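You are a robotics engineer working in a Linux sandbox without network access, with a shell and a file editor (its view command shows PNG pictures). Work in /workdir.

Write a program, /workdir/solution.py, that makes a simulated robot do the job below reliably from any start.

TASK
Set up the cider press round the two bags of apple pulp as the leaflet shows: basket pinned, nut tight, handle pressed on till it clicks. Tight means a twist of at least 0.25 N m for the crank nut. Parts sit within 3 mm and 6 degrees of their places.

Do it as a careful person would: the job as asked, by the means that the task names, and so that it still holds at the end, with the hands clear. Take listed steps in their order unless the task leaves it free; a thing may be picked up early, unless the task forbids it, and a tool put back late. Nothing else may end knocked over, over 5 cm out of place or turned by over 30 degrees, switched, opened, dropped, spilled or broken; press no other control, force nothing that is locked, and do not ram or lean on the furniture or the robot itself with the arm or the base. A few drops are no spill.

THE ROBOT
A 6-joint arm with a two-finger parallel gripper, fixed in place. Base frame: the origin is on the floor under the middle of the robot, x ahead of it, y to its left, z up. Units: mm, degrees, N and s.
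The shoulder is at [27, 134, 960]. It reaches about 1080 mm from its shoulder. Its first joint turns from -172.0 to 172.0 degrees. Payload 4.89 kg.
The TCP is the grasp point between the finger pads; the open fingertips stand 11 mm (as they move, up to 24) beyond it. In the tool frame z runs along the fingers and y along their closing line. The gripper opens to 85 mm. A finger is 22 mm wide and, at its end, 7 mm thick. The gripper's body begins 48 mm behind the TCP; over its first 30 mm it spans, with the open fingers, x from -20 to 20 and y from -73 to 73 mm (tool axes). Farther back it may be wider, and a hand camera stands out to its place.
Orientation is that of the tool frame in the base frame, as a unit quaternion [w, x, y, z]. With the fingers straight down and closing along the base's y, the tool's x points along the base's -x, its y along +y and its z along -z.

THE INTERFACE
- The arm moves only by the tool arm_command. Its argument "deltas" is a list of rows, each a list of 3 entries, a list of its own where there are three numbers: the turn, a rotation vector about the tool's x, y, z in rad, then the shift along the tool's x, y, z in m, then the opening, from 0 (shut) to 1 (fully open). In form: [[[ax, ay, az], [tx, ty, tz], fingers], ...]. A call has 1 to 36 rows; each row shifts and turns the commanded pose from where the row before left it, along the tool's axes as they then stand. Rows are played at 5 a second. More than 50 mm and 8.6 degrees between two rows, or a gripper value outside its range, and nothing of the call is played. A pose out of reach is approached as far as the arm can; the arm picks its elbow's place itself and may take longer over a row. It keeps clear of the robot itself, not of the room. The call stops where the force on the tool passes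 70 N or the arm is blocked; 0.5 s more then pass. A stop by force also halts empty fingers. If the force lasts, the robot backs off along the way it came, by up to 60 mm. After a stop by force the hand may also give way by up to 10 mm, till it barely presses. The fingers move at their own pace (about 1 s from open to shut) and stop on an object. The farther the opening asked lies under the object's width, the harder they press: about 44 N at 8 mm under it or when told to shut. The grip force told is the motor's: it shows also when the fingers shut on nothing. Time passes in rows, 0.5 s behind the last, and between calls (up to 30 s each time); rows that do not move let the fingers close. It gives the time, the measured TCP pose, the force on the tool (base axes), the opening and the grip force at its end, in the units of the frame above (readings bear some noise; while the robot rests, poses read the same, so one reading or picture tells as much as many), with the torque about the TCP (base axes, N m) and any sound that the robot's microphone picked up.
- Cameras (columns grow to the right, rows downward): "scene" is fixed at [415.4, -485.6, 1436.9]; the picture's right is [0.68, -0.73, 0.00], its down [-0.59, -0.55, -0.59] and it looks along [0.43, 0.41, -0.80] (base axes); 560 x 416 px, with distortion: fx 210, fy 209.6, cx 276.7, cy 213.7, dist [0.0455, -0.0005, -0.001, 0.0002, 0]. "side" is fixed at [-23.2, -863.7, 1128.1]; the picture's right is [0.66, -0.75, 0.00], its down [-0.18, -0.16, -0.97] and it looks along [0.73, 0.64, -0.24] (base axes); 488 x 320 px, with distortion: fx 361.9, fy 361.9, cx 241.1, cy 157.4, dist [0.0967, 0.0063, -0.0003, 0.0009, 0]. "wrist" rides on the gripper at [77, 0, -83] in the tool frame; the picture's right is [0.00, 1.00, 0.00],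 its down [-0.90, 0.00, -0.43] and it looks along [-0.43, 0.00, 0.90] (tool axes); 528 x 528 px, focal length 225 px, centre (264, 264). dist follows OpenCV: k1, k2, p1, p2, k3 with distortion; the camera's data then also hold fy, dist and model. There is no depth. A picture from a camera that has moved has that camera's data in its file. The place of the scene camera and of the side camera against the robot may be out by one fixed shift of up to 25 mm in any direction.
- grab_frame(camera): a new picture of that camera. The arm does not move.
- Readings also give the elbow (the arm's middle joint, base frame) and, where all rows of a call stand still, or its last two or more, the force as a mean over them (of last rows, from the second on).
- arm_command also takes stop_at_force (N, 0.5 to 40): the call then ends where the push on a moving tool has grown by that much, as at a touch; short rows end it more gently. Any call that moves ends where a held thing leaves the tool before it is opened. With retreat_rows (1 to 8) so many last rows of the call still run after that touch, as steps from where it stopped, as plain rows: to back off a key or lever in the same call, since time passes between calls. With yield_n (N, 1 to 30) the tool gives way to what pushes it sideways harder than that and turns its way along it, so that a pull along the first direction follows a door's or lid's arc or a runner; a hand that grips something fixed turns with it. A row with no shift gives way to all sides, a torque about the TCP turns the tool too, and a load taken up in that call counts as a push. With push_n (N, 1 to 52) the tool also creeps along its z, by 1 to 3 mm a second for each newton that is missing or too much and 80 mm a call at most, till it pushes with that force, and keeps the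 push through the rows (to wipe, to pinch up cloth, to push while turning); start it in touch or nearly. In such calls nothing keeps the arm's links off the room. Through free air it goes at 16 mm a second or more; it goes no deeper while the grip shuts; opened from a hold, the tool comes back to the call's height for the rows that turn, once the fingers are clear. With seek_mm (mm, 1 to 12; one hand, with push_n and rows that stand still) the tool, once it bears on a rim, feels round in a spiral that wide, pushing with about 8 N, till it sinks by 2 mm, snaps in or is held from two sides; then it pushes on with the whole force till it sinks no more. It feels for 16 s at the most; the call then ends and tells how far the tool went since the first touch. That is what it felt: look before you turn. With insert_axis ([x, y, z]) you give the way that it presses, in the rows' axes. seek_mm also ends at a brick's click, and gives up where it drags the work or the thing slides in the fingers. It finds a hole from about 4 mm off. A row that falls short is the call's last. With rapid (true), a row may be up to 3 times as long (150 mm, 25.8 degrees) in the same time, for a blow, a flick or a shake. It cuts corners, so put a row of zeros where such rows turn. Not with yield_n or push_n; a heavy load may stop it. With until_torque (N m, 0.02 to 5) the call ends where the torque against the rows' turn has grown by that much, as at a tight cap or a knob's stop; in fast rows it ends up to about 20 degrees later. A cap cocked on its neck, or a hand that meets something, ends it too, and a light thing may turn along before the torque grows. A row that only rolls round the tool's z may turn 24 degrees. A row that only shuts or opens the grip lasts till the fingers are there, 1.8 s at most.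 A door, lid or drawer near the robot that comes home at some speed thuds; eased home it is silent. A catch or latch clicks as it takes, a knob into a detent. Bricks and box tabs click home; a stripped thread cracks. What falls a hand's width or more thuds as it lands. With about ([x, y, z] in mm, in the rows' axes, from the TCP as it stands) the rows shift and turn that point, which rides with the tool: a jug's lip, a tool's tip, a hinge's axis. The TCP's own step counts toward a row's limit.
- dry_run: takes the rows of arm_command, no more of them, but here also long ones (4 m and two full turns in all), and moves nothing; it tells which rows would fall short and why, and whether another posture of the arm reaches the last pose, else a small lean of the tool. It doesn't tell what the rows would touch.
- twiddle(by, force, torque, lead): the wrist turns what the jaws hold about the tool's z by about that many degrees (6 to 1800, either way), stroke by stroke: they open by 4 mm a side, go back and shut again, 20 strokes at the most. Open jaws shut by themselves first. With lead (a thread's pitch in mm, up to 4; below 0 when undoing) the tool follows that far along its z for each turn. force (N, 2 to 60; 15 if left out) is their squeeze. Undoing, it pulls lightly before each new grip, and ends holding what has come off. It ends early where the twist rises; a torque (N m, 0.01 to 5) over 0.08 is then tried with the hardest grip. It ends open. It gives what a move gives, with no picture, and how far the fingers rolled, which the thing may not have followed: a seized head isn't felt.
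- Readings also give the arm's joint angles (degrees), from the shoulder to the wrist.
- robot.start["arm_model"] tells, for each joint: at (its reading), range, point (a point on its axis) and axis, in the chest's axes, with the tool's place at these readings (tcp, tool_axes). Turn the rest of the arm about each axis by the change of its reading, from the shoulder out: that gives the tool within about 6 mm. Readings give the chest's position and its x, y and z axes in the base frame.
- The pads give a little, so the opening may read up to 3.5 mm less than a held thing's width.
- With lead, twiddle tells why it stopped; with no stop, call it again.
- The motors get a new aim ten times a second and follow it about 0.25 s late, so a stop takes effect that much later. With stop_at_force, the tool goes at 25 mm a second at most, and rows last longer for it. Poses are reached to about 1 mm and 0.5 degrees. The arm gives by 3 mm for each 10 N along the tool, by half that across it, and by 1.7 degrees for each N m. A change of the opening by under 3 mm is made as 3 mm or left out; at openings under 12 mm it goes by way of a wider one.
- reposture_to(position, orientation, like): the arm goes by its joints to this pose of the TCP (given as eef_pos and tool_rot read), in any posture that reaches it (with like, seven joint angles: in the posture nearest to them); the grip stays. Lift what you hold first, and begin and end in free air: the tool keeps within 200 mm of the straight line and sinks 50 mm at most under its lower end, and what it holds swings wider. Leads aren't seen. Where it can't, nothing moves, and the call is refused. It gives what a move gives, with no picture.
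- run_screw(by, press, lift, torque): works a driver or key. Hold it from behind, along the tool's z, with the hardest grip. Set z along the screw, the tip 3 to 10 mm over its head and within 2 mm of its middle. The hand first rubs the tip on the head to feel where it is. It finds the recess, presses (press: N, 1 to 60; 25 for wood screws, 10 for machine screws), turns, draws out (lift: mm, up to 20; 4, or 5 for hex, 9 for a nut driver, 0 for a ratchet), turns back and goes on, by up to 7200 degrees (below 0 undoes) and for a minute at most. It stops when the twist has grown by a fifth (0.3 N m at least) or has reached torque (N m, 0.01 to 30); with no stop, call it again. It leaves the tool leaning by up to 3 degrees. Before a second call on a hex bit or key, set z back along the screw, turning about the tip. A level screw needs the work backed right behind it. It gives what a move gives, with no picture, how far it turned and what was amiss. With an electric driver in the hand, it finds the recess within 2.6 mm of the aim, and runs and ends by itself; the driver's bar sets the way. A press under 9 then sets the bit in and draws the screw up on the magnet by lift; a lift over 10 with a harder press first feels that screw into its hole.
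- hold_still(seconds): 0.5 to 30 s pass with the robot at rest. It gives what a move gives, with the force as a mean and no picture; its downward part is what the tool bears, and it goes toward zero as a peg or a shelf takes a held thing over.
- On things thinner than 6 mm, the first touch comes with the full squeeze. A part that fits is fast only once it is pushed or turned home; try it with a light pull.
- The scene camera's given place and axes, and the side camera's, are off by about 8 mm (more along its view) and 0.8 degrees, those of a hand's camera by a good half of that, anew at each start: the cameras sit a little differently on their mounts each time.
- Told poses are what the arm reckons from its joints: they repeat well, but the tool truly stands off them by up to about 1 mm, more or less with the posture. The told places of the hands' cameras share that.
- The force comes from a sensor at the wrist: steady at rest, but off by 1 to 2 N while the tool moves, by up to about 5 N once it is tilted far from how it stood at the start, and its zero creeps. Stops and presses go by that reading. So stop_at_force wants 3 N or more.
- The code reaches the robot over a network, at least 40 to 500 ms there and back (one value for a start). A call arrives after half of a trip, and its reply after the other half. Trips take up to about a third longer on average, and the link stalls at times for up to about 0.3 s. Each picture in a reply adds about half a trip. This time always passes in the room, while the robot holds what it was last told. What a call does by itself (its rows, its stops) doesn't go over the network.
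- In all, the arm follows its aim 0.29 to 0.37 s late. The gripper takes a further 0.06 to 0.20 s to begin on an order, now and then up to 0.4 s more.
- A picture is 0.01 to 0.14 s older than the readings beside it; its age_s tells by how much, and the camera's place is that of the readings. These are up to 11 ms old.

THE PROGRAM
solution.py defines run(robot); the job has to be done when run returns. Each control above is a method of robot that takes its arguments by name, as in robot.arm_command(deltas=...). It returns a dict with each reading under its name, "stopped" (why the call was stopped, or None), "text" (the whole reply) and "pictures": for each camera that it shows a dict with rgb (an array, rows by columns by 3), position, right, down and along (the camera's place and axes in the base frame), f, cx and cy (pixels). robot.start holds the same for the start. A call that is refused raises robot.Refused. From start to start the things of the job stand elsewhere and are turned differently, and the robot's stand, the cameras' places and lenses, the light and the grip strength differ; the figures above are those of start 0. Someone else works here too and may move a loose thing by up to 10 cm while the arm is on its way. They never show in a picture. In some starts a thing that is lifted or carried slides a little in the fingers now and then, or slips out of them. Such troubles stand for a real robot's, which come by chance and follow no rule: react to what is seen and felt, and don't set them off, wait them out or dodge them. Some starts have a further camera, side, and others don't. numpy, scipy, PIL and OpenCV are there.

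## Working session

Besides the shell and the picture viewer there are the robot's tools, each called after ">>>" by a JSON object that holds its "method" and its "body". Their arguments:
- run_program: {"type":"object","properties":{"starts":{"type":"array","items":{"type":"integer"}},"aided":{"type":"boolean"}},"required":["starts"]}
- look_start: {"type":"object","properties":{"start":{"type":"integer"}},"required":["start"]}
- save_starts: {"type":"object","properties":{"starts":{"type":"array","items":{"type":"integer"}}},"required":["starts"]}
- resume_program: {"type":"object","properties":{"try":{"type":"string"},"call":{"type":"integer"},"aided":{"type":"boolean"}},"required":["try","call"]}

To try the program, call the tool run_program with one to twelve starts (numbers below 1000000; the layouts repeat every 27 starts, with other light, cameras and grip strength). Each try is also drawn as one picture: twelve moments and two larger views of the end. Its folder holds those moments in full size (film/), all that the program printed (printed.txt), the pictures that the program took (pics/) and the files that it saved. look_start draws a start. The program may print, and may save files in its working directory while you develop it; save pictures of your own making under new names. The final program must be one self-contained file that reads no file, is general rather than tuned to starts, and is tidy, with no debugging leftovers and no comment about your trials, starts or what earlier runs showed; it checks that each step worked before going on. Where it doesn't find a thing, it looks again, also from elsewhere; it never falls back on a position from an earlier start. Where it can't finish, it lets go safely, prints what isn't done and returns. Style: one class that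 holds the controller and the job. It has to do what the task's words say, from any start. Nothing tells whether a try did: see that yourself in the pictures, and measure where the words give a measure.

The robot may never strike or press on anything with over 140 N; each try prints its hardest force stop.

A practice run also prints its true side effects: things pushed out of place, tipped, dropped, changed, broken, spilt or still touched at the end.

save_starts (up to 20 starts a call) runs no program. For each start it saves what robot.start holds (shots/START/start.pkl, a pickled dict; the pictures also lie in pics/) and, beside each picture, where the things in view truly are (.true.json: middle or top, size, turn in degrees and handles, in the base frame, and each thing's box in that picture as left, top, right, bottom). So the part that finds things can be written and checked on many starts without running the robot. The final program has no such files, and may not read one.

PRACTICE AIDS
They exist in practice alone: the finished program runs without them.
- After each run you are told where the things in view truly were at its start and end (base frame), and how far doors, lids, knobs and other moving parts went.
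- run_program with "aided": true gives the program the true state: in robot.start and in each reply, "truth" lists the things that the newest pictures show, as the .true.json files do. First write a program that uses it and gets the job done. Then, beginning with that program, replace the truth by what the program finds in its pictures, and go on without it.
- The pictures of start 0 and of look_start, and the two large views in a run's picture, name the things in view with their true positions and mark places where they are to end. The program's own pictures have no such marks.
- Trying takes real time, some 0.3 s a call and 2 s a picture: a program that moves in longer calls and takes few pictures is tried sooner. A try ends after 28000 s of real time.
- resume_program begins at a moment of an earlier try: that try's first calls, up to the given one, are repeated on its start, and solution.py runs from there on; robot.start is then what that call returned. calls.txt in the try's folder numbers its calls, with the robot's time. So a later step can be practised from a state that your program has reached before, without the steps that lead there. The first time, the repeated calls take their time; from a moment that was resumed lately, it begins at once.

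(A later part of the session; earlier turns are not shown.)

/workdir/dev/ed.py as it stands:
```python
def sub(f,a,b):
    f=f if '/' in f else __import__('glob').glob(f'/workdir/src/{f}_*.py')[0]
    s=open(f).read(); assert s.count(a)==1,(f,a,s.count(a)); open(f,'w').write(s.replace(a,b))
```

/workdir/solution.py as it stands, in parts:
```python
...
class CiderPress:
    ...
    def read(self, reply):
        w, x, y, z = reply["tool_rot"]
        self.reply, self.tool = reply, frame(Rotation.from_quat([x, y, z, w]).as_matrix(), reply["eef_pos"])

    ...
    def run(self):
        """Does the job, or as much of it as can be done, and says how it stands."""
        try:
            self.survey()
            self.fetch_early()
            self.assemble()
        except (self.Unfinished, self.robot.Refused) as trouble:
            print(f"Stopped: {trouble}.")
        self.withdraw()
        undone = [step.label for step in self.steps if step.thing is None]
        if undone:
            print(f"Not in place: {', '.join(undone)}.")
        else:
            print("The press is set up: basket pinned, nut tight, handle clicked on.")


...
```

>>> {"method": "run_program", "body": {"starts": [114,115,116,117,118,119,120], "aided": false}}

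```text
start 114: the program ran to its end; ended at 934 s after 454 calls; force stops 0; side effects: none; picture: runs/025_start114/film.png
truly, at the start (base frame, mm): press pan middle [451.0, -592.0, 820.0], turned -135.0 degrees; drain grid middle [415.0, -814.0, 746.0], turned -137.0 degrees; apple pulp bag middle [524.0, -441.0, 761.0], turned -62.0 degrees; apple pulp bag middle [168.0, -791.0, 761.0], turned 23.0 degrees; black basket half middle [695.0, -502.0, 770.0], turned -147.0 degrees; red basket half middle [413.0, -358.0, 770.0], turned 33.0 degrees; basket pin middle [580.0, -323.0, 743.0], turned 92.0 degrees; basket pin middle [543.0, -163.0, 743.0], turned -96.0 degrees; pressing board middle [201.0, -607.0, 750.0], turned -165.0 degrees; pressing board middle [331.0, -715.0, 750.0], turned 32.0 degrees; press block middle [70.0, -735.0, 747.0], turned -74.0 degrees; press block middle [215.0, -907.0, 747.0], turned -114.0 degrees; thrust plate middle [743.0, -313.0, 745.0], turned -143.0 degrees; crank nut middle [296.0, -840.0, 750.0], turned 131.0 degrees; crank handle middle [281.0, -427.0, 746.0], turned -109.0 degrees
truly, at the end (base frame, mm): press pan middle [451.0, -592.0, 820.0], turned -135.0 degrees; drain grid middle [460.0, -602.0, 782.0], turned -60.0 degrees; apple pulp bag middle [479.0, -622.0, 805.0], turned -136.0 degrees; apple pulp bag middle [438.0, -580.0, 805.0], turned 45.0 degrees; black basket half middle [482.0, -623.0, 806.0], turned -135.0 degrees; red basket half middle [438.0, -579.0, 806.0], turned 45.0 degrees; basket pin middle [402.0, -658.0, 823.0], turned -17.0 degrees; basket pin middle [519.0, -543.0, 823.0], turned -69.0 degrees; pressing board middle [481.0, -622.0, 846.0], turned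 -135.0 degrees; pressing board middle [438.0, -579.0, 846.0], turned 45.0 degrees; press block middle [479.0, -581.0, 857.0], turned 45.0 degrees; press block middle [439.0, -619.0, 857.0], turned -135.0 degrees; thrust plate middle [460.0, -601.0, 879.0], turned -173.0 degrees; crank nut middle [455.0, -606.0, 904.0], turned -134.0 degrees; crank handle middle [427.0, -635.0, 927.0], turned -131.0 degrees
table 735.0 []
Looking again for: pin.
The crank nut is tightened to 0.47 N m.
The press is set up: basket pinned, nut tight, handle clicked on.
real 1170 cpu 98 calls 455 pics 114

start 115: the program ran to its end; ended at 844 s after 457 calls; force stops 0; side effects: none; picture: runs/025_start115/film.png
truly, at the start (base frame, mm): press pan middle [728.0, 530.0, 820.0], turned 41.0 degrees; drain grid middle [895.0, 414.0, 746.0], turned -42.0 degrees; apple pulp bag middle [290.0, 714.0, 761.0], turned 37.0 degrees; apple pulp bag middle [974.0, 81.0, 761.0], turned -151.0 degrees; black basket half middle [597.0, 732.0, 770.0], turned 104.0 degrees; red basket half middle [468.0, 529.0, 770.0], turned 147.0 degrees; basket pin middle [326.0, 545.0, 743.0], turned 68.0 degrees; basket pin middle [529.0, 372.0, 743.0], turned 56.0 degrees; pressing board middle [647.0, 370.0, 750.0], turned -57.0 degrees; pressing board middle [775.0, 296.0, 750.0], turned 133.0 degrees; press block middle [823.0, 188.0, 747.0], turned -48.0 degrees; press block middle [990.0, 221.0, 747.0], turned 34.0 degrees; thrust plate middle [425.0, 804.0, 745.0], turned -128.0 degrees; crank nut middle [998.0, 317.0, 750.0], turned 131.0 degrees; crank handle middle [555.0, 328.0, 746.0], turned -135.0 degrees
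truly, at the end (base frame, mm): press pan middle [727.0, 530.0, 820.0], turned 41.0 degrees; drain grid middle [719.0, 539.0, 782.0], turned -107.0 degrees; apple pulp bag middle [699.0, 561.0, 805.0], turned 40.0 degrees; apple pulp bag middle [738.0, 517.0, 805.0], turned -141.0 degrees; black basket half middle [698.0, 562.0, 806.0], turned 41.0 degrees; red basket half middle [738.0, 516.0, 806.0], turned -139.0 degrees; basket pin middle [655.0, 485.0, 823.0], turned 116.0 degrees; basket pin middle [779.0, 593.0, 823.0], turned 129.0 degrees; pressing board middle [738.0, 517.0, 846.0], turned -139.0 degrees; pressing board middle [699.0, 563.0, 846.0], turned 40.0 degrees; press block middle [697.0, 522.0, 857.0], turned -139.0 degrees; press block middle [740.0, 558.0, 857.0], turned 41.0 degrees; thrust plate middle [718.0, 540.0, 879.0], turned -166.0 degrees; crank nut middle [719.0, 533.0, 904.0], turned -87.0 degrees; crank handle middle [721.0, 493.0, 927.0], turned -156.0 degrees
table 734.7 []
The crank nut is tightened to 0.50 N m.
The press is set up: basket pinned, nut tight, handle clicked on.
real 1097 cpu 87 calls 458 pics 116

start 116: the program ran to its end; ended at 997 s after 490 calls; force stops 0; side effects: none; picture: runs/025_start116/film.png
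truly, at the start (base frame, mm): press pan middle [784.0, -202.0, 820.0], turned -90.0 degrees; drain grid middle [783.0, -397.0, 746.0], turned -111.0 degrees; apple pulp bag middle [775.0, 23.0, 761.0], turned -87.0 degrees; apple pulp bag middle [627.0, -561.0, 761.0], turned 60.0 degrees; black basket half middle [893.0, 7.0, 770.0], turned -88.0 degrees; red basket half middle [622.0, 30.0, 770.0], turned 134.0 degrees; basket pin middle [606.0, 240.0, 743.0], turned 79.0 degrees; basket pin middle [815.0, 131.0, 743.0], turned -175.0 degrees; pressing board middle [579.0, -152.0, 750.0], turned 51.0 degrees; pressing board middle [896.0, -545.0, 750.0], turned 26.0 degrees; press block middle [970.0, -265.0, 747.0], turned -28.0 degrees; press block middle [768.0, -573.0, 747.0], turned -76.0 degrees; thrust plate middle [890.0, 163.0, 745.0], turned -176.0 degrees; crank nut middle [613.0, -310.0, 750.0], turned 77.0 degrees; crank handle middle [655.0, -429.0, 746.0], turned -101.0 degrees
truly, at the end (base frame, mm): press pan middle [784.0, -202.0, 820.0], turned -90.0 degrees; drain grid middle [797.0, -202.0, 782.0], turned -80.0 degrees; apple pulp bag middle [826.0, -203.0, 805.0], turned -90.0 degrees; apple pulp bag middle [766.0, -201.0, 805.0], turned 91.0 degrees; black basket half middle [828.0, -201.0, 806.0], turned -89.0 degrees; red basket half middle [766.0, -202.0, 806.0], turned 91.0 degrees; basket pin middle [797.0, -119.0, 823.0], turned 0.0 degrees; basket pin middle [798.0, -283.0, 823.0], turned 165.0 degrees; pressing board middle [828.0, -202.0, 846.0], turned -90.0 degrees; pressing board middle [767.0, -202.0, 846.0], turned 90.0 degrees; press block middle [796.0, -230.0, 857.0], turned -90.0 degrees; press block middle [797.0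, -175.0, 857.0], turned -90.0 degrees; thrust plate middle [797.0, -202.0, 879.0], turned 154.0 degrees; crank nut middle [791.0, -205.0, 904.0], turned -152.0 degrees; crank handle middle [756.0, -224.0, 927.0], turned -94.0 degrees
table 735.8 []
The block has slipped out of the fingers.
Looking again for: block.
The red half has slipped out of the fingers.
Looking again for: red half.
The board has slipped out of the fingers.
Looking again for: board.
The crank nut is tightened to 0.46 N m.
The press is set up: basket pinned, nut tight, handle clicked on.
real 1173 cpu 91 calls 491 pics 133

start 117: the program ran to its end; ended at 824 s after 460 calls; force stops 0; side effects: none; picture: runs/025_start117/film.png
truly, at the start (base frame, mm): press pan middle [687.0, -50.0, 820.0], turned -90.0 degrees; drain grid middle [763.0, -276.0, 746.0], turned 103.0 degrees; apple pulp bag middle [624.0, 417.0, 761.0], turned 17.0 degrees; apple pulp bag middle [525.0, -433.0, 761.0], turned 68.0 degrees; black basket half middle [790.0, 200.0, 770.0], turned -180.0 degrees; red basket half middle [519.0, 191.0, 770.0], turned 150.0 degrees; basket pin middle [852.0, -18.0, 743.0], turned -64.0 degrees; basket pin middle [510.0, 353.0, 743.0], turned 46.0 degrees; pressing board middle [478.0, -221.0, 750.0], turned 103.0 degrees; pressing board middle [641.0, -221.0, 750.0], turned 86.0 degrees; press block middle [528.0, -46.0, 747.0], turned -178.0 degrees; press block middle [606.0, -328.0, 747.0], turned 104.0 degrees; thrust plate middle [680.0, 295.0, 745.0], turned -90.0 degrees; crank nut middle [716.0, -476.0, 750.0], turned -45.0 degrees; crank handle middle [544.0, 69.0, 746.0], turned -63.0 degrees
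truly, at the end (base frame, mm): press pan middle [687.0, -50.0, 820.0], turned -90.0 degrees; drain grid middle [701.0, -50.0, 782.0], turned 149.0 degrees; apple pulp bag middle [729.0, -50.0, 805.0], turned -90.0 degrees; apple pulp bag middle [670.0, -50.0, 805.0], turned 91.0 degrees; black basket half middle [731.0, -50.0, 806.0], turned -90.0 degrees; red basket half middle [669.0, -51.0, 806.0], turned 90.0 degrees; basket pin middle [701.0, -132.0, 823.0], turned -174.0 degrees; basket pin middle [699.0, 32.0, 823.0], turned 9.0 degrees; pressing board middle [730.0, -50.0, 846.0], turned -91.0 degrees; pressing board middle [669.0, -50.0, 846.0], turned 90.0 degrees; press block middle [699.0, -78.0, 857.0], turned -90.0 degrees; press block middle [701.0, -22.0, 857.0], turned 90.0 degrees; thrust plate middle [700.0, -50.0, 879.0], turned -121.0 degrees; crank nut middle [701.0, -43.0, 904.0], turned 84.0 degrees; crank handle middle [705.0, -3.0, 927.0], turned -51.0 degrees
table 734.7 []
The crank nut is tightened to 0.50 N m.
The press is set up: basket pinned, nut tight, handle clicked on.
real 1101 cpu 99 calls 461 pics 114

start 118: the program ran to its end; ended at 1122 s after 518 calls; force stops 0; side effects: none; picture: runs/025_start118/film.png
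truly, at the start (base frame, mm): press pan middle [415.0, -556.0, 820.0], turned -135.0 degrees; drain grid middle [349.0, -743.0, 746.0], turned -131.0 degrees; apple pulp bag middle [562.0, -415.0, 761.0], turned -129.0 degrees; apple pulp bag middle [52.0, -778.0, 761.0], turned -178.0 degrees; black basket half middle [678.0, -504.0, 770.0], turned 41.0 degrees; red basket half middle [421.0, -335.0, 770.0], turned 137.0 degrees; basket pin middle [629.0, -341.0, 743.0], turned 153.0 degrees; basket pin middle [587.0, -306.0, 743.0], turned 122.0 degrees; pressing board middle [160.0, -555.0, 750.0], turned -19.0 degrees; pressing board middle [260.0, -656.0, 750.0], turned 50.0 degrees; press block middle [79.0, -659.0, 747.0], turned -154.0 degrees; press block middle [402.0, -956.0, 747.0], turned -55.0 degrees; thrust plate middle [771.0, -265.0, 745.0], turned -82.0 degrees; crank nut middle [151.0, -905.0, 750.0], turned -38.0 degrees; crank handle middle [304.0, -848.0, 746.0], turned 163.0 degrees
truly, at the end (base frame, mm): press pan middle [415.0, -556.0, 820.0], turned -135.0 degrees; drain grid middle [425.0, -565.0, 782.0], turned -87.0 degrees; apple pulp bag middle [444.0, -586.0, 805.0], turned -135.0 degrees; apple pulp bag middle [403.0, -544.0, 805.0], turned 46.0 degrees; black basket half middle [447.0, -587.0, 806.0], turned -135.0 degrees; red basket half middle [403.0, -543.0, 806.0], turned 45.0 degrees; basket pin middle [483.0, -506.0, 823.0], turned -36.0 degrees; basket pin middle [368.0, -624.0, 823.0], turned 150.0 degrees; pressing board middle [403.0, -544.0, 846.0], turned 45.0 degrees; pressing board middle [445.0, -586.0, 846.0], turned -135.0 degrees; press block middle [444.0, -545.0, 857.0], turned -135.0 degrees; press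 block middle [404.0, -585.0, 857.0], turned 45.0 degrees; thrust plate middle [425.0, -565.0, 879.0], turned -138.0 degrees; crank nut middle [430.0, -563.0, 904.0], turned 23.0 degrees; crank handle middle [467.0, -547.0, 927.0], turned 122.0 degrees
table 734.0 []
Looking again for: block.
The plate has slipped out of the fingers.
Looking again for: plate.
The plate has slipped out of the fingers.
Looking again for: plate.
The crank nut is tightened to 0.45 N m.
The press is set up: basket pinned, nut tight, handle clicked on.
real 1288 cpu 120 calls 519 pics 137

start 119: the program ran to its end; ended at 900 s after 456 calls; force stops 0; side effects: none; picture: runs/025_start119/film.png
truly, at the start (base frame, mm): press pan middle [446.0, -562.0, 820.0], turned -138.0 degrees; drain grid middle [347.0, -754.0, 746.0], turned 144.0 degrees; apple pulp bag middle [617.0, -330.0, 761.0], turned -137.0 degrees; apple pulp bag middle [182.0, -717.0, 761.0], turned 135.0 degrees; black basket half middle [666.0, -444.0, 770.0], turned -119.0 degrees; red basket half middle [493.0, -277.0, 770.0], turned 27.0 degrees; basket pin middle [349.0, -395.0, 743.0], turned -154.0 degrees; basket pin middle [638.0, -126.0, 743.0], turned -32.0 degrees; pressing board middle [291.0, -474.0, 750.0], turned -133.0 degrees; pressing board middle [99.0, -596.0, 750.0], turned -26.0 degrees; press block middle [108.0, -754.0, 747.0], turned 22.0 degrees; press block middle [163.0, -863.0, 747.0], turned 110.0 degrees; thrust plate middle [799.0, -308.0, 745.0], turned 24.0 degrees; crank nut middle [293.0, -945.0, 750.0], turned -89.0 degrees; crank handle middle [201.0, -565.0, 746.0], turned 145.0 degrees
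truly, at the end (base frame, mm): press pan middle [446.0, -562.0, 820.0], turned -138.0 degrees; drain grid middle [455.0, -572.0, 782.0], turned -142.0 degrees; apple pulp bag middle [473.0, -593.0, 805.0], turned -138.0 degrees; apple pulp bag middle [435.0, -549.0, 805.0], turned 42.0 degrees; black basket half middle [475.0, -594.0, 806.0], turned -138.0 degrees; red basket half middle [434.0, -548.0, 806.0], turned 41.0 degrees; basket pin middle [516.0, -516.0, 823.0], turned -63.0 degrees; basket pin middle [393.0, -625.0, 823.0], turned 130.0 degrees; pressing board middle [474.0, -594.0, 846.0], turned -138.0 degrees; pressing board middle [434.0, -549.0, 846.0], turned 42.0 degrees; press block middle [475.0, -552.0, 857.0], turned 41.0 degrees; press block middle [433.0, -590.0, 857.0], turned -139.0 degrees; thrust plate middle [454.0, -571.0, 879.0], turned -13.0 degrees; crank nut middle [461.0, -571.0, 904.0], turned 5.0 degrees; crank handle middle [501.0, -567.0, 927.0], turned 106.0 degrees
table 734.8 []
The crank nut is tightened to 0.47 N m.
The press is set up: basket pinned, nut tight, handle clicked on.
real 1125 cpu 90 calls 457 pics 113

start 120: the program ran to its end; ended at 844 s after 468 calls; force stops 0; side effects: none; picture: runs/025_start120/film.png
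truly, at the start (base frame, mm): press pan middle [789.0, 157.0, 820.0], turned -89.0 degrees; drain grid middle [905.0, -49.0, 746.0], turned -88.0 degrees; apple pulp bag middle [812.0, 298.0, 761.0], turned -178.0 degrees; apple pulp bag middle [887.0, -287.0, 761.0], turned -114.0 degrees; black basket half middle [924.0, 444.0, 770.0], turned 88.0 degrees; red basket half middle [664.0, 367.0, 770.0], turned 96.0 degrees; basket pin middle [636.0, 545.0, 743.0], turned -95.0 degrees; basket pin middle [729.0, 585.0, 743.0], turned -177.0 degrees; pressing board middle [593.0, 49.0, 750.0], turned 163.0 degrees; pressing board middle [791.0, -61.0, 750.0], turned 98.0 degrees; press block middle [612.0, 161.0, 747.0], turned -63.0 degrees; press block middle [716.0, -197.0, 747.0], turned 104.0 degrees; thrust plate middle [780.0, 495.0, 745.0], turned -90.0 degrees; crank nut middle [1010.0, -140.0, 750.0], turned 89.0 degrees; crank handle middle [603.0, -212.0, 746.0], turned -99.0 degrees
truly, at the end (base frame, mm): press pan middle [789.0, 157.0, 820.0], turned -89.0 degrees; drain grid middle [803.0, 158.0, 782.0], turned -41.0 degrees; apple pulp bag middle [773.0, 157.0, 805.0], turned 91.0 degrees; apple pulp bag middle [831.0, 157.0, 805.0], turned -89.0 degrees; black basket half middle [833.0, 158.0, 806.0], turned -89.0 degrees; red basket half middle [772.0, 157.0, 806.0], turned 90.0 degrees; basket pin middle [801.0, 240.0, 823.0], turned -4.0 degrees; basket pin middle [803.0, 75.0, 823.0], turned -170.0 degrees; pressing board middle [832.0, 158.0, 846.0], turned -89.0 degrees; pressing board middle [773.0, 157.0, 846.0], turned 90.0 degrees; press block middle [800.0, 185.0, 857.0], turned -89.0 degrees; press block middle [802.0, 129.0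, 857.0], turned 91.0 degrees; thrust plate middle [802.0, 157.0, 879.0], turned -117.0 degrees; crank nut middle [801.0, 164.0, 904.0], turned 101.0 degrees; crank handle middle [793.0, 204.0, 927.0], turned -63.0 degrees
table 734.2 []
The crank nut is tightened to 0.47 N m.
The press is set up: basket pinned, nut tight, handle clicked on.
real 1064 cpu 105 calls 469 pics 116
```

```bash
cd /workdir && tail -1 dev/ends.txt | cut -c1-20 && cat >> dev/ends.txt <<'EOF'
114|451 -592 820 -135|460 -602 782 -60|479 -622 805 -136|438 -580 805 45|482 -623 806 -135|438 -579 806 45|402 -658 823 -17|519 -543 823 -69|481 -622 846 -135|438 -579 846 45|479 -581 857 45|439 -619 857 -135|460 -601 879 -173|455 -606 904 -134|427 -635 927 -131
115|727 530 820 41|719 539 782 -107|699 561 805 40|738 517 805 -141|698 562 806 41|738 516 806 -139|655 485 823 116|779 593 823 129|738 517 846 -139|699 563 846 40|697 522 857 -139|740 558 857 41|718 540 879 -166|719 533 904 -87|721 493 927 -156
116|784 -202 820 -90|797 -202 782 -80|826 -203 805 -90|766 -201 805 91|828 -201 806 -89|766 -202 806 91|797 -119 823 0|798 -283 823 165|828 -202 846 -90|767 -202 846 90|796 -230 857 -90|797 -175 857 -90|797 -202 879 154|791 -205 904 -152|756 -224 927 -94
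117|687 -50 820 -90|701 -50 782 149|729 -50 805 -90|670 -50 805 91|731 -50 806 -90|669 -51 806 90|701 -132 823 -174|699 32 823 9|730 -50 846 -91|669 -50 846 90|699 -78 857 -90|701 -22 857 90|700 -50 879 -121|701 -43 904 84|705 -3 927 -51
118|415 -556 820 -135|425 -565 782 -87|444 -586 805 -135|403 -544 805 46|447 -587 806 -135|403 -543 806 45|483 -506 823 -36|368 -624 823 150|403 -544 846 45|445 -586 846 -135|444 -545 857 -135|404 -585 857 45|425 -565 879 -138|430 -563 904 23|467 -547 927 122
119|446 -562 820 -138|455 -572 782 -142|473 -593 805 -138|435 -549 805 42|475 -594 806 -138|434 -548 806 41|516 -516 823 -63|393 -625 823 130|474 -594 846 -138|434 -549 846 42|475 -552 857 41|433 -590 857 -139|454 -571 879 -13|461 -571 904 5|501 -567 927 106
120|789 157 820 -89|803 158 782 -41|773 157 805 91|831 157 805 -89|833 158 806 -89|772 157 806 90|801 240 823 -4|803 75 823 -170|832 158 846 -89|773 157 846 90|800 185 857 -89|802 129 857 91|802 157 879 -117|801 164 904 101|793 204 927 -63
EOF
tail -7 dev/ends.txt | python3 dev/judge.py; wc -l dev/ends.txt; for d in runs/025_*; do echo "== $d"; grep -E "SLIPPED|MISSED|NOT HOME|AMISS|STUCK|TRAVEL|put back|BASE GONE|EARLY|draw in|no landing|found|heard" $d/log.txt | sed 's/arm.*heard/heard/' | cut -c1-130; done
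```

```text
113|532 -656 820 -14
114 worst block 2.2, bag 1.7, bag 1.5 | angle 1 OK
115 worst pin 1.7, pin 1.7, handle 1.3 | angle 2 OK
116 worst bag 1.9, pin 1.7, handle 1.7 | angle 1 OK
117 worst pin 1.2, block 1.2, grid 1.2 | angle 1 OK
118 worst pin 2.2, handle 1.4, pin 1.2 | angle 1 OK
119 worst pin 1.6, handle 1.4, bag 1.1 | angle 1 OK
120 worst grid 1.4, block 1.3, board 1.2 | angle 1 OK
21 dev/ends.txt
== runs/025_start114
167 339.4 MISSED
175 363.8 found [(0, array([-234.2,  -35.4,    7.4]), array([-1.,  0.,  0.]))]
439 904.9     heard: snap
== runs/025_start115
442 816.7     heard: snap
== runs/025_start116
 33  87.0 EARLY block
 44 118.3 SLIPPED block [-15.9 128.3  89.6]
 50 127.9 found [(0, array([ 21.9, 140.3,  11.9]), array([-0., -0.,  1.]))]
167 341.6 SLIPPED red half [-168.7  -79.9   64.5]
173 350.6 found [(0, array([-204.2, -140.1,   35. ]), array([0., 0., 1.]))]
280 560.6 SLIPPED board [248.1  91.4  15.3]
286 569.5 found [(0, array([294. ,  86.5,  14.8]), array([ 0., -0.,  1.]))]
475 966.5     heard: snap
== runs/025_start117
445 797.9     heard: snap
== runs/025_start118
247 524.6 MISSED
255 547.8 found [(0, array([ 386.3, -170.1,   11.9]), array([-0., -0.,  1.]))]
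325 693.7 SLIPPED plate [-145.7   45.7  102.6]
331 702.1 found [(0, array([-156.5,   48. ,   10. ]), array([-0.,  0.,  1.]))]
349 740.9 SLIPPED plate [-156.7   47.9   14.4]
355 750.2 found [(0, array([-157.8,   47.6,   10. ]), array([-0.,  0.,  1.]))]
502 1088.4     heard: snap
== runs/025_start119
441 870.9     heard: snap
== runs/025_start120
453 817.8     heard: snap
```

View /workdir/runs/025_start116/film.png

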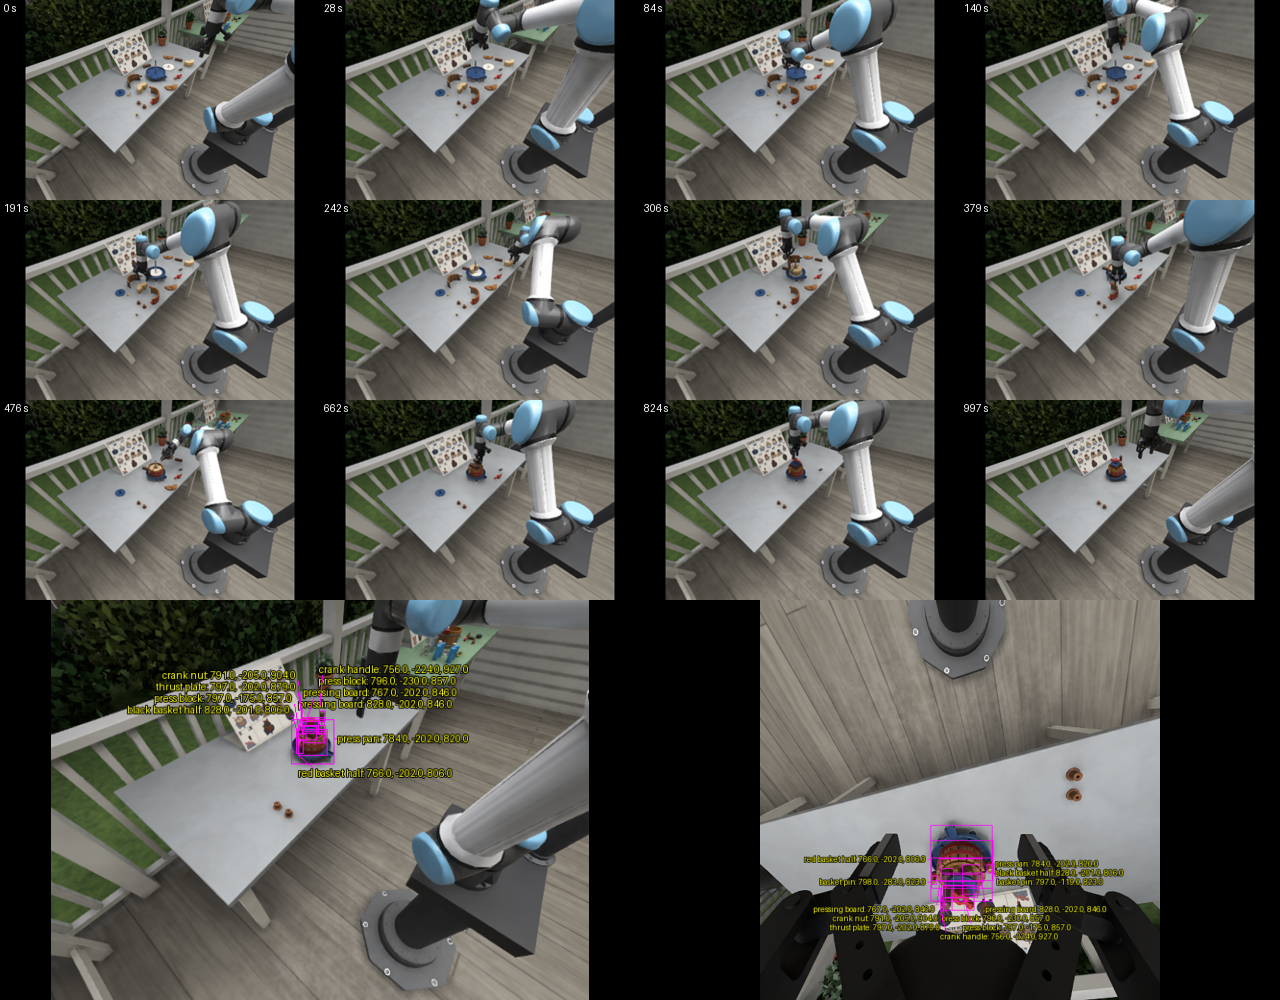

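```bash
cd /workdir && python3 - <<'EOF'
exec(open('dev/ed.py').read())
sub('g', '''            print(f"Stopped: {trouble}.")
''', '''            print(f"Stopped: {trouble}.")
            self.aim = self.tool
''')
EOF
python3 dev/final.py && python3 -m py_compile solution.py && cp solution.py tmp/final_026.py && cp -r src tmp/src_026
echo "--- comments"; grep -n "#" solution.py | grep -v -- "-----" ; echo "--- suspicious"; grep -nE "truth|open\(|pickle|NOTE|RESUME|DROPS|merit = _|import (os|sys|json|time)" solution.py; echo "--- classes/prints"; grep -nE "^\s*class |print\(" solution.py; tail -50 solution.py
```

```text
unused globals set()
longest lines [120, 120, 120, 120, 120, 119, 119, 119, 119, 119, 119, 119] lines 1984 over120 0
--- comments
200:# A part's frame has its origin under its bottom face, on its own or the spindle's axis.
201:# The pan's spout points along -y. Heights are measured from the table top.
209:TIGHT_TORQUE = 0.42  # N m; well over the 0.25 asked for
564:    a, b, light = red - green + 0.08 * ramp(pic.soft[..., 0], 247, 253), blue - green, green  # red is clipped first
577:    pic.paints["spout"] = pic.paints["blue"]  # apart, so that it decides which way the pan is turned
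785:SHOULDER = np.array([60.0, 0.0, 960.0])  # where the first two axes meet
787:TIGHT, NEAR, CLEAR, WIDE = 1, 5, 8, 13  # margins round things in a height map
985:SPREAD = 30  # the opening for pushing or drawing a thing with both fingertips
986:STOPOVER = 2.5  # what it costs to put a part down on the way and take it anew
1484:        if slim:  # one picture tells little of a slim thing's distance and swing
--- suspicious
--- classes/prints
1031:class CiderPress:
1034:    class Unfinished(Exception):
1037:    class Slipped(Exception):
1433:        print(f"Looking again for: {', '.join(thing.kind.name for thing in lost)}.")
1802:                    print(f"The crank nut is tightened to {torque:.2f} N m.")
1855:                print(f"The {thing.kind.name} has slid in the fingers and is put back.")
1880:        print(f"The {thing.kind.name} has slipped out of the fingers.")
1973:            print(f"Stopped: {trouble}.")
1978:            print(f"Not in place: {', '.join(undone)}.")
1980:            print("The press is set up: basket pinned, nut tight, handle clicked on.")
        things = covers[-1:] or strays or [t for t in parts if not self.lies_flat(t)] or parts
        if not things:
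            raise self.Unfinished(f"the {step.label} isn't to be found")
        if not self.shift_one(things, None if covers or strays else step):
            raise self.Unfinished(f"the {things[0].kind.name} can't be taken where it lies")

    def assemble(self):
        """Works at the first open step till there is none left, also after a last look at the press."""
        moves = dict.fromkeys([step.label for step in self.steps], 0)
        while todo := [step for step in self.steps if step.thing is None]:
            moves[todo[0].label] += 1
            if moves[todo[0].label] > 14:
                raise self.Unfinished(f"the {todo[0].label} can't be got into place")
            self.advance(todo[0])
            if all(step.thing is not None for step in self.steps):
                self.audit()

    def withdraw(self):
        """Puts down what the hand still holds, and takes the open hand up and away from the press."""
        with suppress(self.Unfinished, self.Slipped):
            if self.held is not None and self.from_spindle(self.held) > 15:
                self.set_aside()
        with suppress(self.Slipped):
            if self.held is not None:
                self.feel(raised(self.aim, -200), 5, 0)
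                self.let_go()
        self.held, self.jaws = None, 85.0
        if self.pan is not None:
            self.glide(self.above(self.aim, 20))
            self.view(heading(self.middle - SHOULDER), 450, self.table + 350)

    def run(self):
        """Does the job, or as much of it as can be done, and says how it stands."""
        try:
            self.survey()
            self.fetch_early()
            self.assemble()
        except (self.Unfinished, self.robot.Refused) as trouble:
            print(f"Stopped: {trouble}.")
            self.aim = self.tool
        self.withdraw()
        undone = [step.label for step in self.steps if step.thing is None]
        if undone:
            print(f"Not in place: {', '.join(undone)}.")
        else:
            print("The press is set up: basket pinned, nut tight, handle clicked on.")


def run(robot):
    CiderPress(robot).run()
```

>>> {"method": "run_program", "body": {"starts": [121,122,123,124,125,126,127], "aided": false}}

```text
start 121: the program ran to its end; ended at 896 s after 465 calls; force stops 0; side effects: none; picture: runs/026_start121/film.png
truly, at the start (base frame, mm): press pan middle [648.0, 494.0, 820.0], turned -44.0 degrees; drain grid middle [821.0, 406.0, 746.0], turned -51.0 degrees; apple pulp bag middle [311.0, 525.0, 761.0], turned -50.0 degrees; apple pulp bag middle [848.0, 141.0, 761.0], turned 92.0 degrees; black basket half middle [523.0, 695.0, 770.0], turned 89.0 degrees; red basket half middle [402.0, 582.0, 770.0], turned 143.0 degrees; basket pin middle [401.0, 429.0, 743.0], turned 177.0 degrees; basket pin middle [588.0, 803.0, 743.0], turned 27.0 degrees; pressing board middle [519.0, 352.0, 750.0], turned -63.0 degrees; pressing board middle [750.0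, 294.0, 750.0], turned 139.0 degrees; press block middle [608.0, 257.0, 747.0], turned -20.0 degrees; press block middle [973.0, 399.0, 747.0], turned 36.0 degrees; thrust plate middle [385.0, 842.0, 745.0], turned 133.0 degrees; crank nut middle [928.0, 316.0, 750.0], turned 26.0 degrees; crank handle middle [659.0, 205.0, 746.0], turned 68.0 degrees
truly, at the end (base frame, mm): press pan middle [648.0, 493.0, 820.0], turned -44.0 degrees; drain grid middle [658.0, 503.0, 782.0], turned -18.0 degrees; apple pulp bag middle [637.0, 481.0, 805.0], turned 136.0 degrees; apple pulp bag middle [677.0, 523.0, 805.0], turned -44.0 degrees; black basket half middle [679.0, 524.0, 806.0], turned -44.0 degrees; red basket half middle [636.0, 480.0, 806.0], turned 136.0 degrees; basket pin middle [598.0, 559.0, 823.0], turned 53.0 degrees; basket pin middle [716.0, 445.0, 823.0], turned -149.0 degrees; pressing board middle [678.0, 524.0, 846.0], turned -44.0 degrees; pressing board middle [636.0, 481.0, 846.0], turned 136.0 degrees; press block middle [637.0, 522.0, 857.0], turned -44.0 degrees; press block middle [677.0, 483.0, 857.0], turned 135.0 degrees; thrust plate middle [657.0, 503.0, 879.0], turned 106.0 degrees; crank nut middle [653.0, 508.0, 904.0], turned 136.0 degrees; crank handle middle [624.0, 535.0, 927.0], turned -44.0 degrees
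The bag has slipped out of the fingers.
Looking again for: bag.
The crank nut is tightened to 0.44 N m.
The press is set up: basket pinned, nut tight, handle clicked on.

start 122: the program ran to its end; ended at 1145 s after 506 calls; force stops 1, the hardest at 488 N; side effects: none; picture: runs/026_start122/film.png
truly, at the start (base frame, mm): press pan middle [775.0, -239.0, 820.0], turned 76.0 degrees; drain grid middle [827.0, -501.0, 746.0], turned 80.0 degrees; apple pulp bag middle [656.0, -28.0, 761.0], turned -69.0 degrees; apple pulp bag middle [590.0, -671.0, 761.0], turned -10.0 degrees; black basket half middle [940.0, 76.0, 770.0], turned -104.0 degrees; red basket half middle [561.0, -227.0, 770.0], turned -75.0 degrees; basket pin middle [780.0, 10.0, 743.0], turned -67.0 degrees; basket pin middle [582.0, 216.0, 743.0], turned 165.0 degrees; pressing board middle [590.0, -472.0, 750.0], turned -84.0 degrees; pressing board middle [700.0, -535.0, 750.0], turned 107.0 degrees; press block middle [527.0, -481.0, 747.0], turned 3.0 degrees; press block middle [853.0, -647.0, 747.0], turned 92.0 degrees; thrust plate middle [662.0, 235.0, 745.0], turned -170.0 degrees; crank nut middle [724.0, -687.0, 750.0], turned 101.0 degrees; crank handle middle [805.0, -66.0, 746.0], turned 0.0 degrees
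truly, at the end (base frame, mm): press pan middle [781.0, -287.0, 820.0], turned 76.0 degrees; drain grid middle [767.0, -284.0, 782.0], turned 73.0 degrees; apple pulp bag middle [751.0, -262.0, 805.0], turned 30.0 degrees; apple pulp bag middle [784.0, -310.0, 805.0], turned -143.0 degrees; black basket half middle [830.0, -480.0, 770.0], turned -90.0 degrees; red basket half middle [800.0, 95.0, 770.0], turned -104.0 degrees; basket pin middle [614.0, -40.0, 743.0], turned 92.0 degrees; basket pin middle [843.0, -599.0, 743.0], turned -78.0 degrees; pressing board middle [590.0, -472.0, 750.0], turned -84.0 degrees; pressing board middle [701.0, -536.0, 750.0], turned 107.0 degrees; press block middle [527.0, -481.0, 747.0], turned 3.0 degrees; press block middle [853.0, -647.0, 747.0], turned 92.0 degrees; thrust plate middle [662.0, 235.0, 745.0], turned -170.0 degrees; crank nut middle [724.0, -687.0, 750.0], turned 101.0 degrees; crank handle middle [805.0, -66.0, 746.0], turned 0.0 degrees
Looking again for: bag.
Looking again for: pin.
Looking again for: pin.
Looking again for: pin.
Looking again for: pin.
Looking again for: pin.
Looking again for: pin.
Looking again for: pin.
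Looking again for: red half, pin.
Looking again for: red half.
Looking again for: black half.
Stopped: the bag can't be taken where it lies.
Not in place: front bag, black basket half, red basket half, left pin, right pin, back board, front board, left block, right block, thrust plate, crank nut, crank handle.

start 123: the program ran to its end; ended at 929 s after 476 calls; force stops 0; side effects: none; picture: runs/026_start123/film.png
truly, at the start (base frame, mm): press pan middle [472.0, -611.0, 820.0], turned -138.0 degrees; drain grid middle [374.0, -772.0, 746.0], turned -135.0 degrees; apple pulp bag middle [618.0, -407.0, 761.0], turned -129.0 degrees; apple pulp bag middle [146.0, -692.0, 761.0], turned 37.0 degrees; black basket half middle [733.0, -517.0, 770.0], turned -146.0 degrees; red basket half middle [519.0, -360.0, 770.0], turned 45.0 degrees; basket pin middle [424.0, -355.0, 743.0], turned 103.0 degrees; basket pin middle [537.0, -488.0, 743.0], turned 43.0 degrees; pressing board middle [358.0, -442.0, 750.0], turned 39.0 degrees; pressing board middle [243.0, -714.0, 750.0], turned -138.0 degrees; press block middle [433.0, -852.0, 747.0], turned -33.0 degrees; press block middle [159.0, -840.0, 747.0], turned -80.0 degrees; thrust plate middle [759.0, -262.0, 745.0], turned 104.0 degrees; crank nut middle [274.0, -958.0, 750.0], turned -125.0 degrees; crank handle middle [282.0, -553.0, 746.0], turned -66.0 degrees
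truly, at the end (base frame, mm): press pan middle [472.0, -611.0, 820.0], turned -138.0 degrees; drain grid middle [480.0, -621.0, 782.0], turned -93.0 degrees; apple pulp bag middle [499.0, -642.0, 805.0], turned -138.0 degrees; apple pulp bag middle [462.0, -599.0, 805.0], turned 44.0 degrees; black basket half middle [501.0, -643.0, 806.0], turned -138.0 degrees; red basket half middle [459.0, -598.0, 806.0], turned 43.0 degrees; basket pin middle [541.0, -565.0, 823.0], turned -40.0 degrees; basket pin middle [420.0, -676.0, 823.0], turned 159.0 degrees; pressing board middle [460.0, -598.0, 846.0], turned 42.0 degrees; pressing board middle [500.0, -643.0, 846.0], turned -138.0 degrees; press block middle [459.0, -638.0, 857.0], turned 42.0 degrees; press block middle [501.0, -601.0, 857.0], turned 43.0 degrees; thrust plate middle [480.0, -621.0, 879.0], turned 69.0 degrees; crank nut middle [487.0, -620.0, 904.0], turned 4.0 degrees; crank handle middle [527.0, -617.0, 927.0], turned -128.0 degrees
Looking again for: pin.
The crank nut is tightened to 0.46 N m.
The press is set up: basket pinned, nut tight, handle clicked on.

start 124: the program ran to its end; ended at 932 s after 456 calls; force stops 0; side effects: none; picture: runs/026_start124/film.png
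truly, at the start (base frame, mm): press pan middle [737.0, -100.0, 820.0], turned -90.0 degrees; drain grid middle [872.0, -326.0, 746.0], turned 114.0 degrees; apple pulp bag middle [614.0, 117.0, 761.0], turned -85.0 degrees; apple pulp bag middle [603.0, -498.0, 761.0], turned -156.0 degrees; black basket half middle [896.0, 109.0, 770.0], turned -89.0 degrees; red basket half middle [758.0, 330.0, 770.0], turned -61.0 degrees; basket pin middle [761.0, 18.0, 743.0], turned -86.0 degrees; basket pin middle [555.0, 15.0, 743.0], turned -22.0 degrees; pressing board middle [574.0, -344.0, 750.0], turned -3.0 degrees; pressing board middle [733.0, -280.0, 750.0], turned 85.0 degrees; press block middle [718.0, -415.0, 747.0], turned -100.0 degrees; press block middle [703.0, -524.0, 747.0], turned 9.0 degrees; thrust plate middle [561.0, 332.0, 745.0], turned -95.0 degrees; crank nut middle [869.0, -492.0, 750.0], turned 155.0 degrees; crank handle middle [701.0, 114.0, 746.0], turned -80.0 degrees
truly, at the end (base frame, mm): press pan middle [737.0, -100.0, 820.0], turned -90.0 degrees; drain grid middle [750.0, -100.0, 782.0], turned -142.0 degrees; apple pulp bag middle [778.0, -100.0, 805.0], turned -90.0 degrees; apple pulp bag middle [720.0, -100.0, 805.0], turned 90.0 degrees; black basket half middle [781.0, -99.0, 806.0], turned -89.0 degrees; red basket half middle [719.0, -99.0, 806.0], turned 90.0 degrees; basket pin middle [751.0, -182.0, 823.0], turned -154.0 degrees; basket pin middle [749.0, -17.0, 823.0], turned 2.0 degrees; pressing board middle [780.0, -100.0, 846.0], turned -90.0 degrees; pressing board middle [719.0, -99.0, 846.0], turned 90.0 degrees; press block middle [750.0, -72.0, 857.0], turned -90.0 degrees; press block middle [750.0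, -128.0, 857.0], turned 90.0 degrees; thrust plate middle [749.0, -99.0, 879.0], turned -137.0 degrees; crank nut middle [749.0, -107.0, 904.0], turned -95.0 degrees; crank handle middle [746.0, -147.0, 927.0], turned 159.0 degrees
The crank nut is tightened to 0.46 N m.
The press is set up: basket pinned, nut tight, handle clicked on.

start 125: the program ran to its end; ended at 911 s after 497 calls; force stops 0; side effects: none; picture: runs/026_start125/film.png
truly, at the start (base frame, mm): press pan middle [822.0, -45.0, 820.0], turned -90.0 degrees; drain grid middle [950.0, -254.0, 746.0], turned -81.0 degrees; apple pulp bag middle [827.0, 234.0, 761.0], turned -88.0 degrees; apple pulp bag middle [759.0, -484.0, 761.0], turned 89.0 degrees; black basket half middle [926.0, 179.0, 770.0], turned -96.0 degrees; red basket half middle [732.0, 176.0, 770.0], turned 90.0 degrees; basket pin middle [643.0, 122.0, 743.0], turned 117.0 degrees; basket pin middle [639.0, 204.0, 743.0], turned 157.0 degrees; pressing board middle [644.0, -45.0, 750.0], turned -113.0 degrees; pressing board middle [807.0, -276.0, 750.0], turned 80.0 degrees; press block middle [709.0, -229.0, 747.0], turned -131.0 degrees; press block middle [685.0, -321.0, 747.0], turned -98.0 degrees; thrust plate middle [735.0, 411.0, 745.0], turned 14.0 degrees; crank nut middle [985.0, -403.0, 750.0], turned -160.0 degrees; crank handle middle [620.0, -197.0, 746.0], turned -105.0 degrees
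truly, at the end (base frame, mm): press pan middle [822.0, -45.0, 820.0], turned -90.0 degrees; drain grid middle [834.0, -44.0, 782.0], turned -64.0 degrees; apple pulp bag middle [863.0, -45.0, 805.0], turned -90.0 degrees; apple pulp bag middle [804.0, -45.0, 805.0], turned 92.0 degrees; black basket half middle [865.0, -45.0, 806.0], turned -90.0 degrees; red basket half middle [803.0, -46.0, 806.0], turned 90.0 degrees; basket pin middle [834.0, 37.0, 823.0], turned 1.0 degrees; basket pin middle [834.0, -127.0, 823.0], turned 151.0 degrees; pressing board middle [864.0, -45.0, 846.0], turned -90.0 degrees; pressing board middle [804.0, -44.0, 846.0], turned 90.0 degrees; press block middle [833.0, -16.0, 857.0], turned -90.0 degrees; press block middle [835.0, -72.0, 857.0], turned -89.0 degrees; thrust plate middle [834.0, -44.0, 879.0], turned -30.0 degrees; crank nut middle [830.0, -50.0, 904.0], turned -130.0 degrees; crank handle middle [804.0, -80.0, 927.0], turned -179.0 degrees
The pin has slipped out of the fingers.
Looking again for: pin.
The crank nut is tightened to 0.49 N m.
The press is set up: basket pinned, nut tight, handle clicked on.

start 126: the program ran to its end; ended at 972 s after 504 calls; force stops 0; side effects: none; picture: runs/026_start126/film.png
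truly, at the start (base frame, mm): press pan middle [580.0, 498.0, 820.0], turned -48.0 degrees; drain grid middle [785.0, 450.0, 746.0], turned -45.0 degrees; apple pulp bag middle [463.0, 667.0, 761.0], turned -27.0 degrees; apple pulp bag middle [810.0, 303.0, 761.0], turned 67.0 degrees; black basket half middle [535.0, 790.0, 770.0], turned 150.0 degrees; red basket half middle [325.0, 572.0, 770.0], turned 52.0 degrees; basket pin middle [285.0, 645.0, 743.0], turned 158.0 degrees; basket pin middle [123.0, 723.0, 743.0], turned 17.0 degrees; pressing board middle [637.0, 278.0, 750.0], turned -36.0 degrees; pressing board middle [685.0, 357.0, 750.0], turned 135.0 degrees; press block middle [756.0, 194.0, 747.0], turned 30.0 degrees; press block middle [923.0, 187.0, 747.0], turned 45.0 degrees; thrust plate middle [377.0, 876.0, 745.0], turned 24.0 degrees; crank nut middle [928.0, 472.0, 750.0], turned 138.0 degrees; crank handle middle [397.0, 381.0, 746.0], turned -5.0 degrees
truly, at the end (base frame, mm): press pan middle [580.0, 498.0, 820.0], turned -48.0 degrees; drain grid middle [589.0, 507.0, 782.0], turned 30.0 degrees; apple pulp bag middle [567.0, 487.0, 805.0], turned 134.0 degrees; apple pulp bag middle [612.0, 526.0, 805.0], turned -48.0 degrees; black basket half middle [613.0, 527.0, 806.0], turned -48.0 degrees; red basket half middle [567.0, 486.0, 806.0], turned 132.0 degrees; basket pin middle [645.0, 445.0, 823.0], turned -122.0 degrees; basket pin middle [535.0, 568.0, 823.0], turned 31.0 degrees; pressing board middle [612.0, 526.0, 846.0], turned -48.0 degrees; pressing board middle [566.0, 486.0, 846.0], turned 132.0 degrees; press block middle [609.0, 486.0, 857.0], turned 132.0 degrees; press block middle [569.0, 528.0, 857.0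], turned 132.0 degrees; thrust plate middle [590.0, 507.0, 879.0], turned -22.0 degrees; crank nut middle [586.0, 513.0, 904.0], turned 123.0 degrees; crank handle middle [564.0, 547.0, 927.0], turned -34.0 degrees
The grid has slipped out of the fingers.
Looking again for: grid.
Looking again for: grid.
The pin has slipped out of the fingers.
Looking again for: pin.
The crank nut is tightened to 0.52 N m.
The press is set up: basket pinned, nut tight, handle clicked on.

start 127: the program ran to its end; ended at 981 s after 502 calls; force stops 0; side effects: none; picture: runs/026_start127/film.png
truly, at the start (base frame, mm): press pan middle [907.0, -206.0, 820.0], turned -94.0 degrees; drain grid middle [1007.0, -408.0, 746.0], turned -93.0 degrees; apple pulp bag middle [958.0, 218.0, 761.0], turned 94.0 degrees; apple pulp bag middle [701.0, -607.0, 761.0], turned -72.0 degrees; black basket half middle [901.0, 35.0, 770.0], turned -68.0 degrees; red basket half middle [751.0, 5.0, 770.0], turned -97.0 degrees; basket pin middle [750.0, -171.0, 743.0], turned 104.0 degrees; basket pin middle [642.0, 1.0, 743.0], turned 23.0 degrees; pressing board middle [723.0, -283.0, 750.0], turned -61.0 degrees; pressing board middle [884.0, -394.0, 750.0], turned 95.0 degrees; press block middle [903.0, -655.0, 747.0], turned 86.0 degrees; press block middle [814.0, -511.0, 747.0], turned 75.0 degrees; thrust plate middle [737.0, 285.0, 745.0], turned -65.0 degrees; crank nut middle [896.0, -542.0, 750.0], turned -89.0 degrees; crank handle middle [739.0, -433.0, 746.0], turned -138.0 degrees
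truly, at the end (base frame, mm): press pan middle [906.0, -206.0, 820.0], turned -94.0 degrees; drain grid middle [920.0, -207.0, 782.0], turned -82.0 degrees; apple pulp bag middle [890.0, -204.0, 805.0], turned 87.0 degrees; apple pulp bag middle [948.0, -210.0, 805.0], turned -95.0 degrees; black basket half middle [950.0, -209.0, 806.0], turned -94.0 degrees; red basket half middle [889.0, -204.0, 806.0], turned 86.0 degrees; basket pin middle [913.0, -288.0, 823.0], turned 139.0 degrees; basket pin middle [926.0, -125.0, 823.0], turned -7.0 degrees; pressing board middle [949.0, -209.0, 846.0], turned -94.0 degrees; pressing board middle [889.0, -205.0, 846.0], turned 86.0 degrees; press block middle [916.0, -235.0, 857.0], turned 86.0 degrees; press block middle [920.0, -179.0, 857.0], turned 86.0 degrees; thrust plate middle [919.0, -207.0, 879.0], turned -99.0 degrees; crank nut middle [925.0, -203.0, 904.0], turned 36.0 degrees; crank handle middle [957.0, -179.0, 927.0], turned 154.0 degrees
The crank nut is tightened to 0.46 N m.
The press is set up: basket pinned, nut tight, handle clicked on.
```

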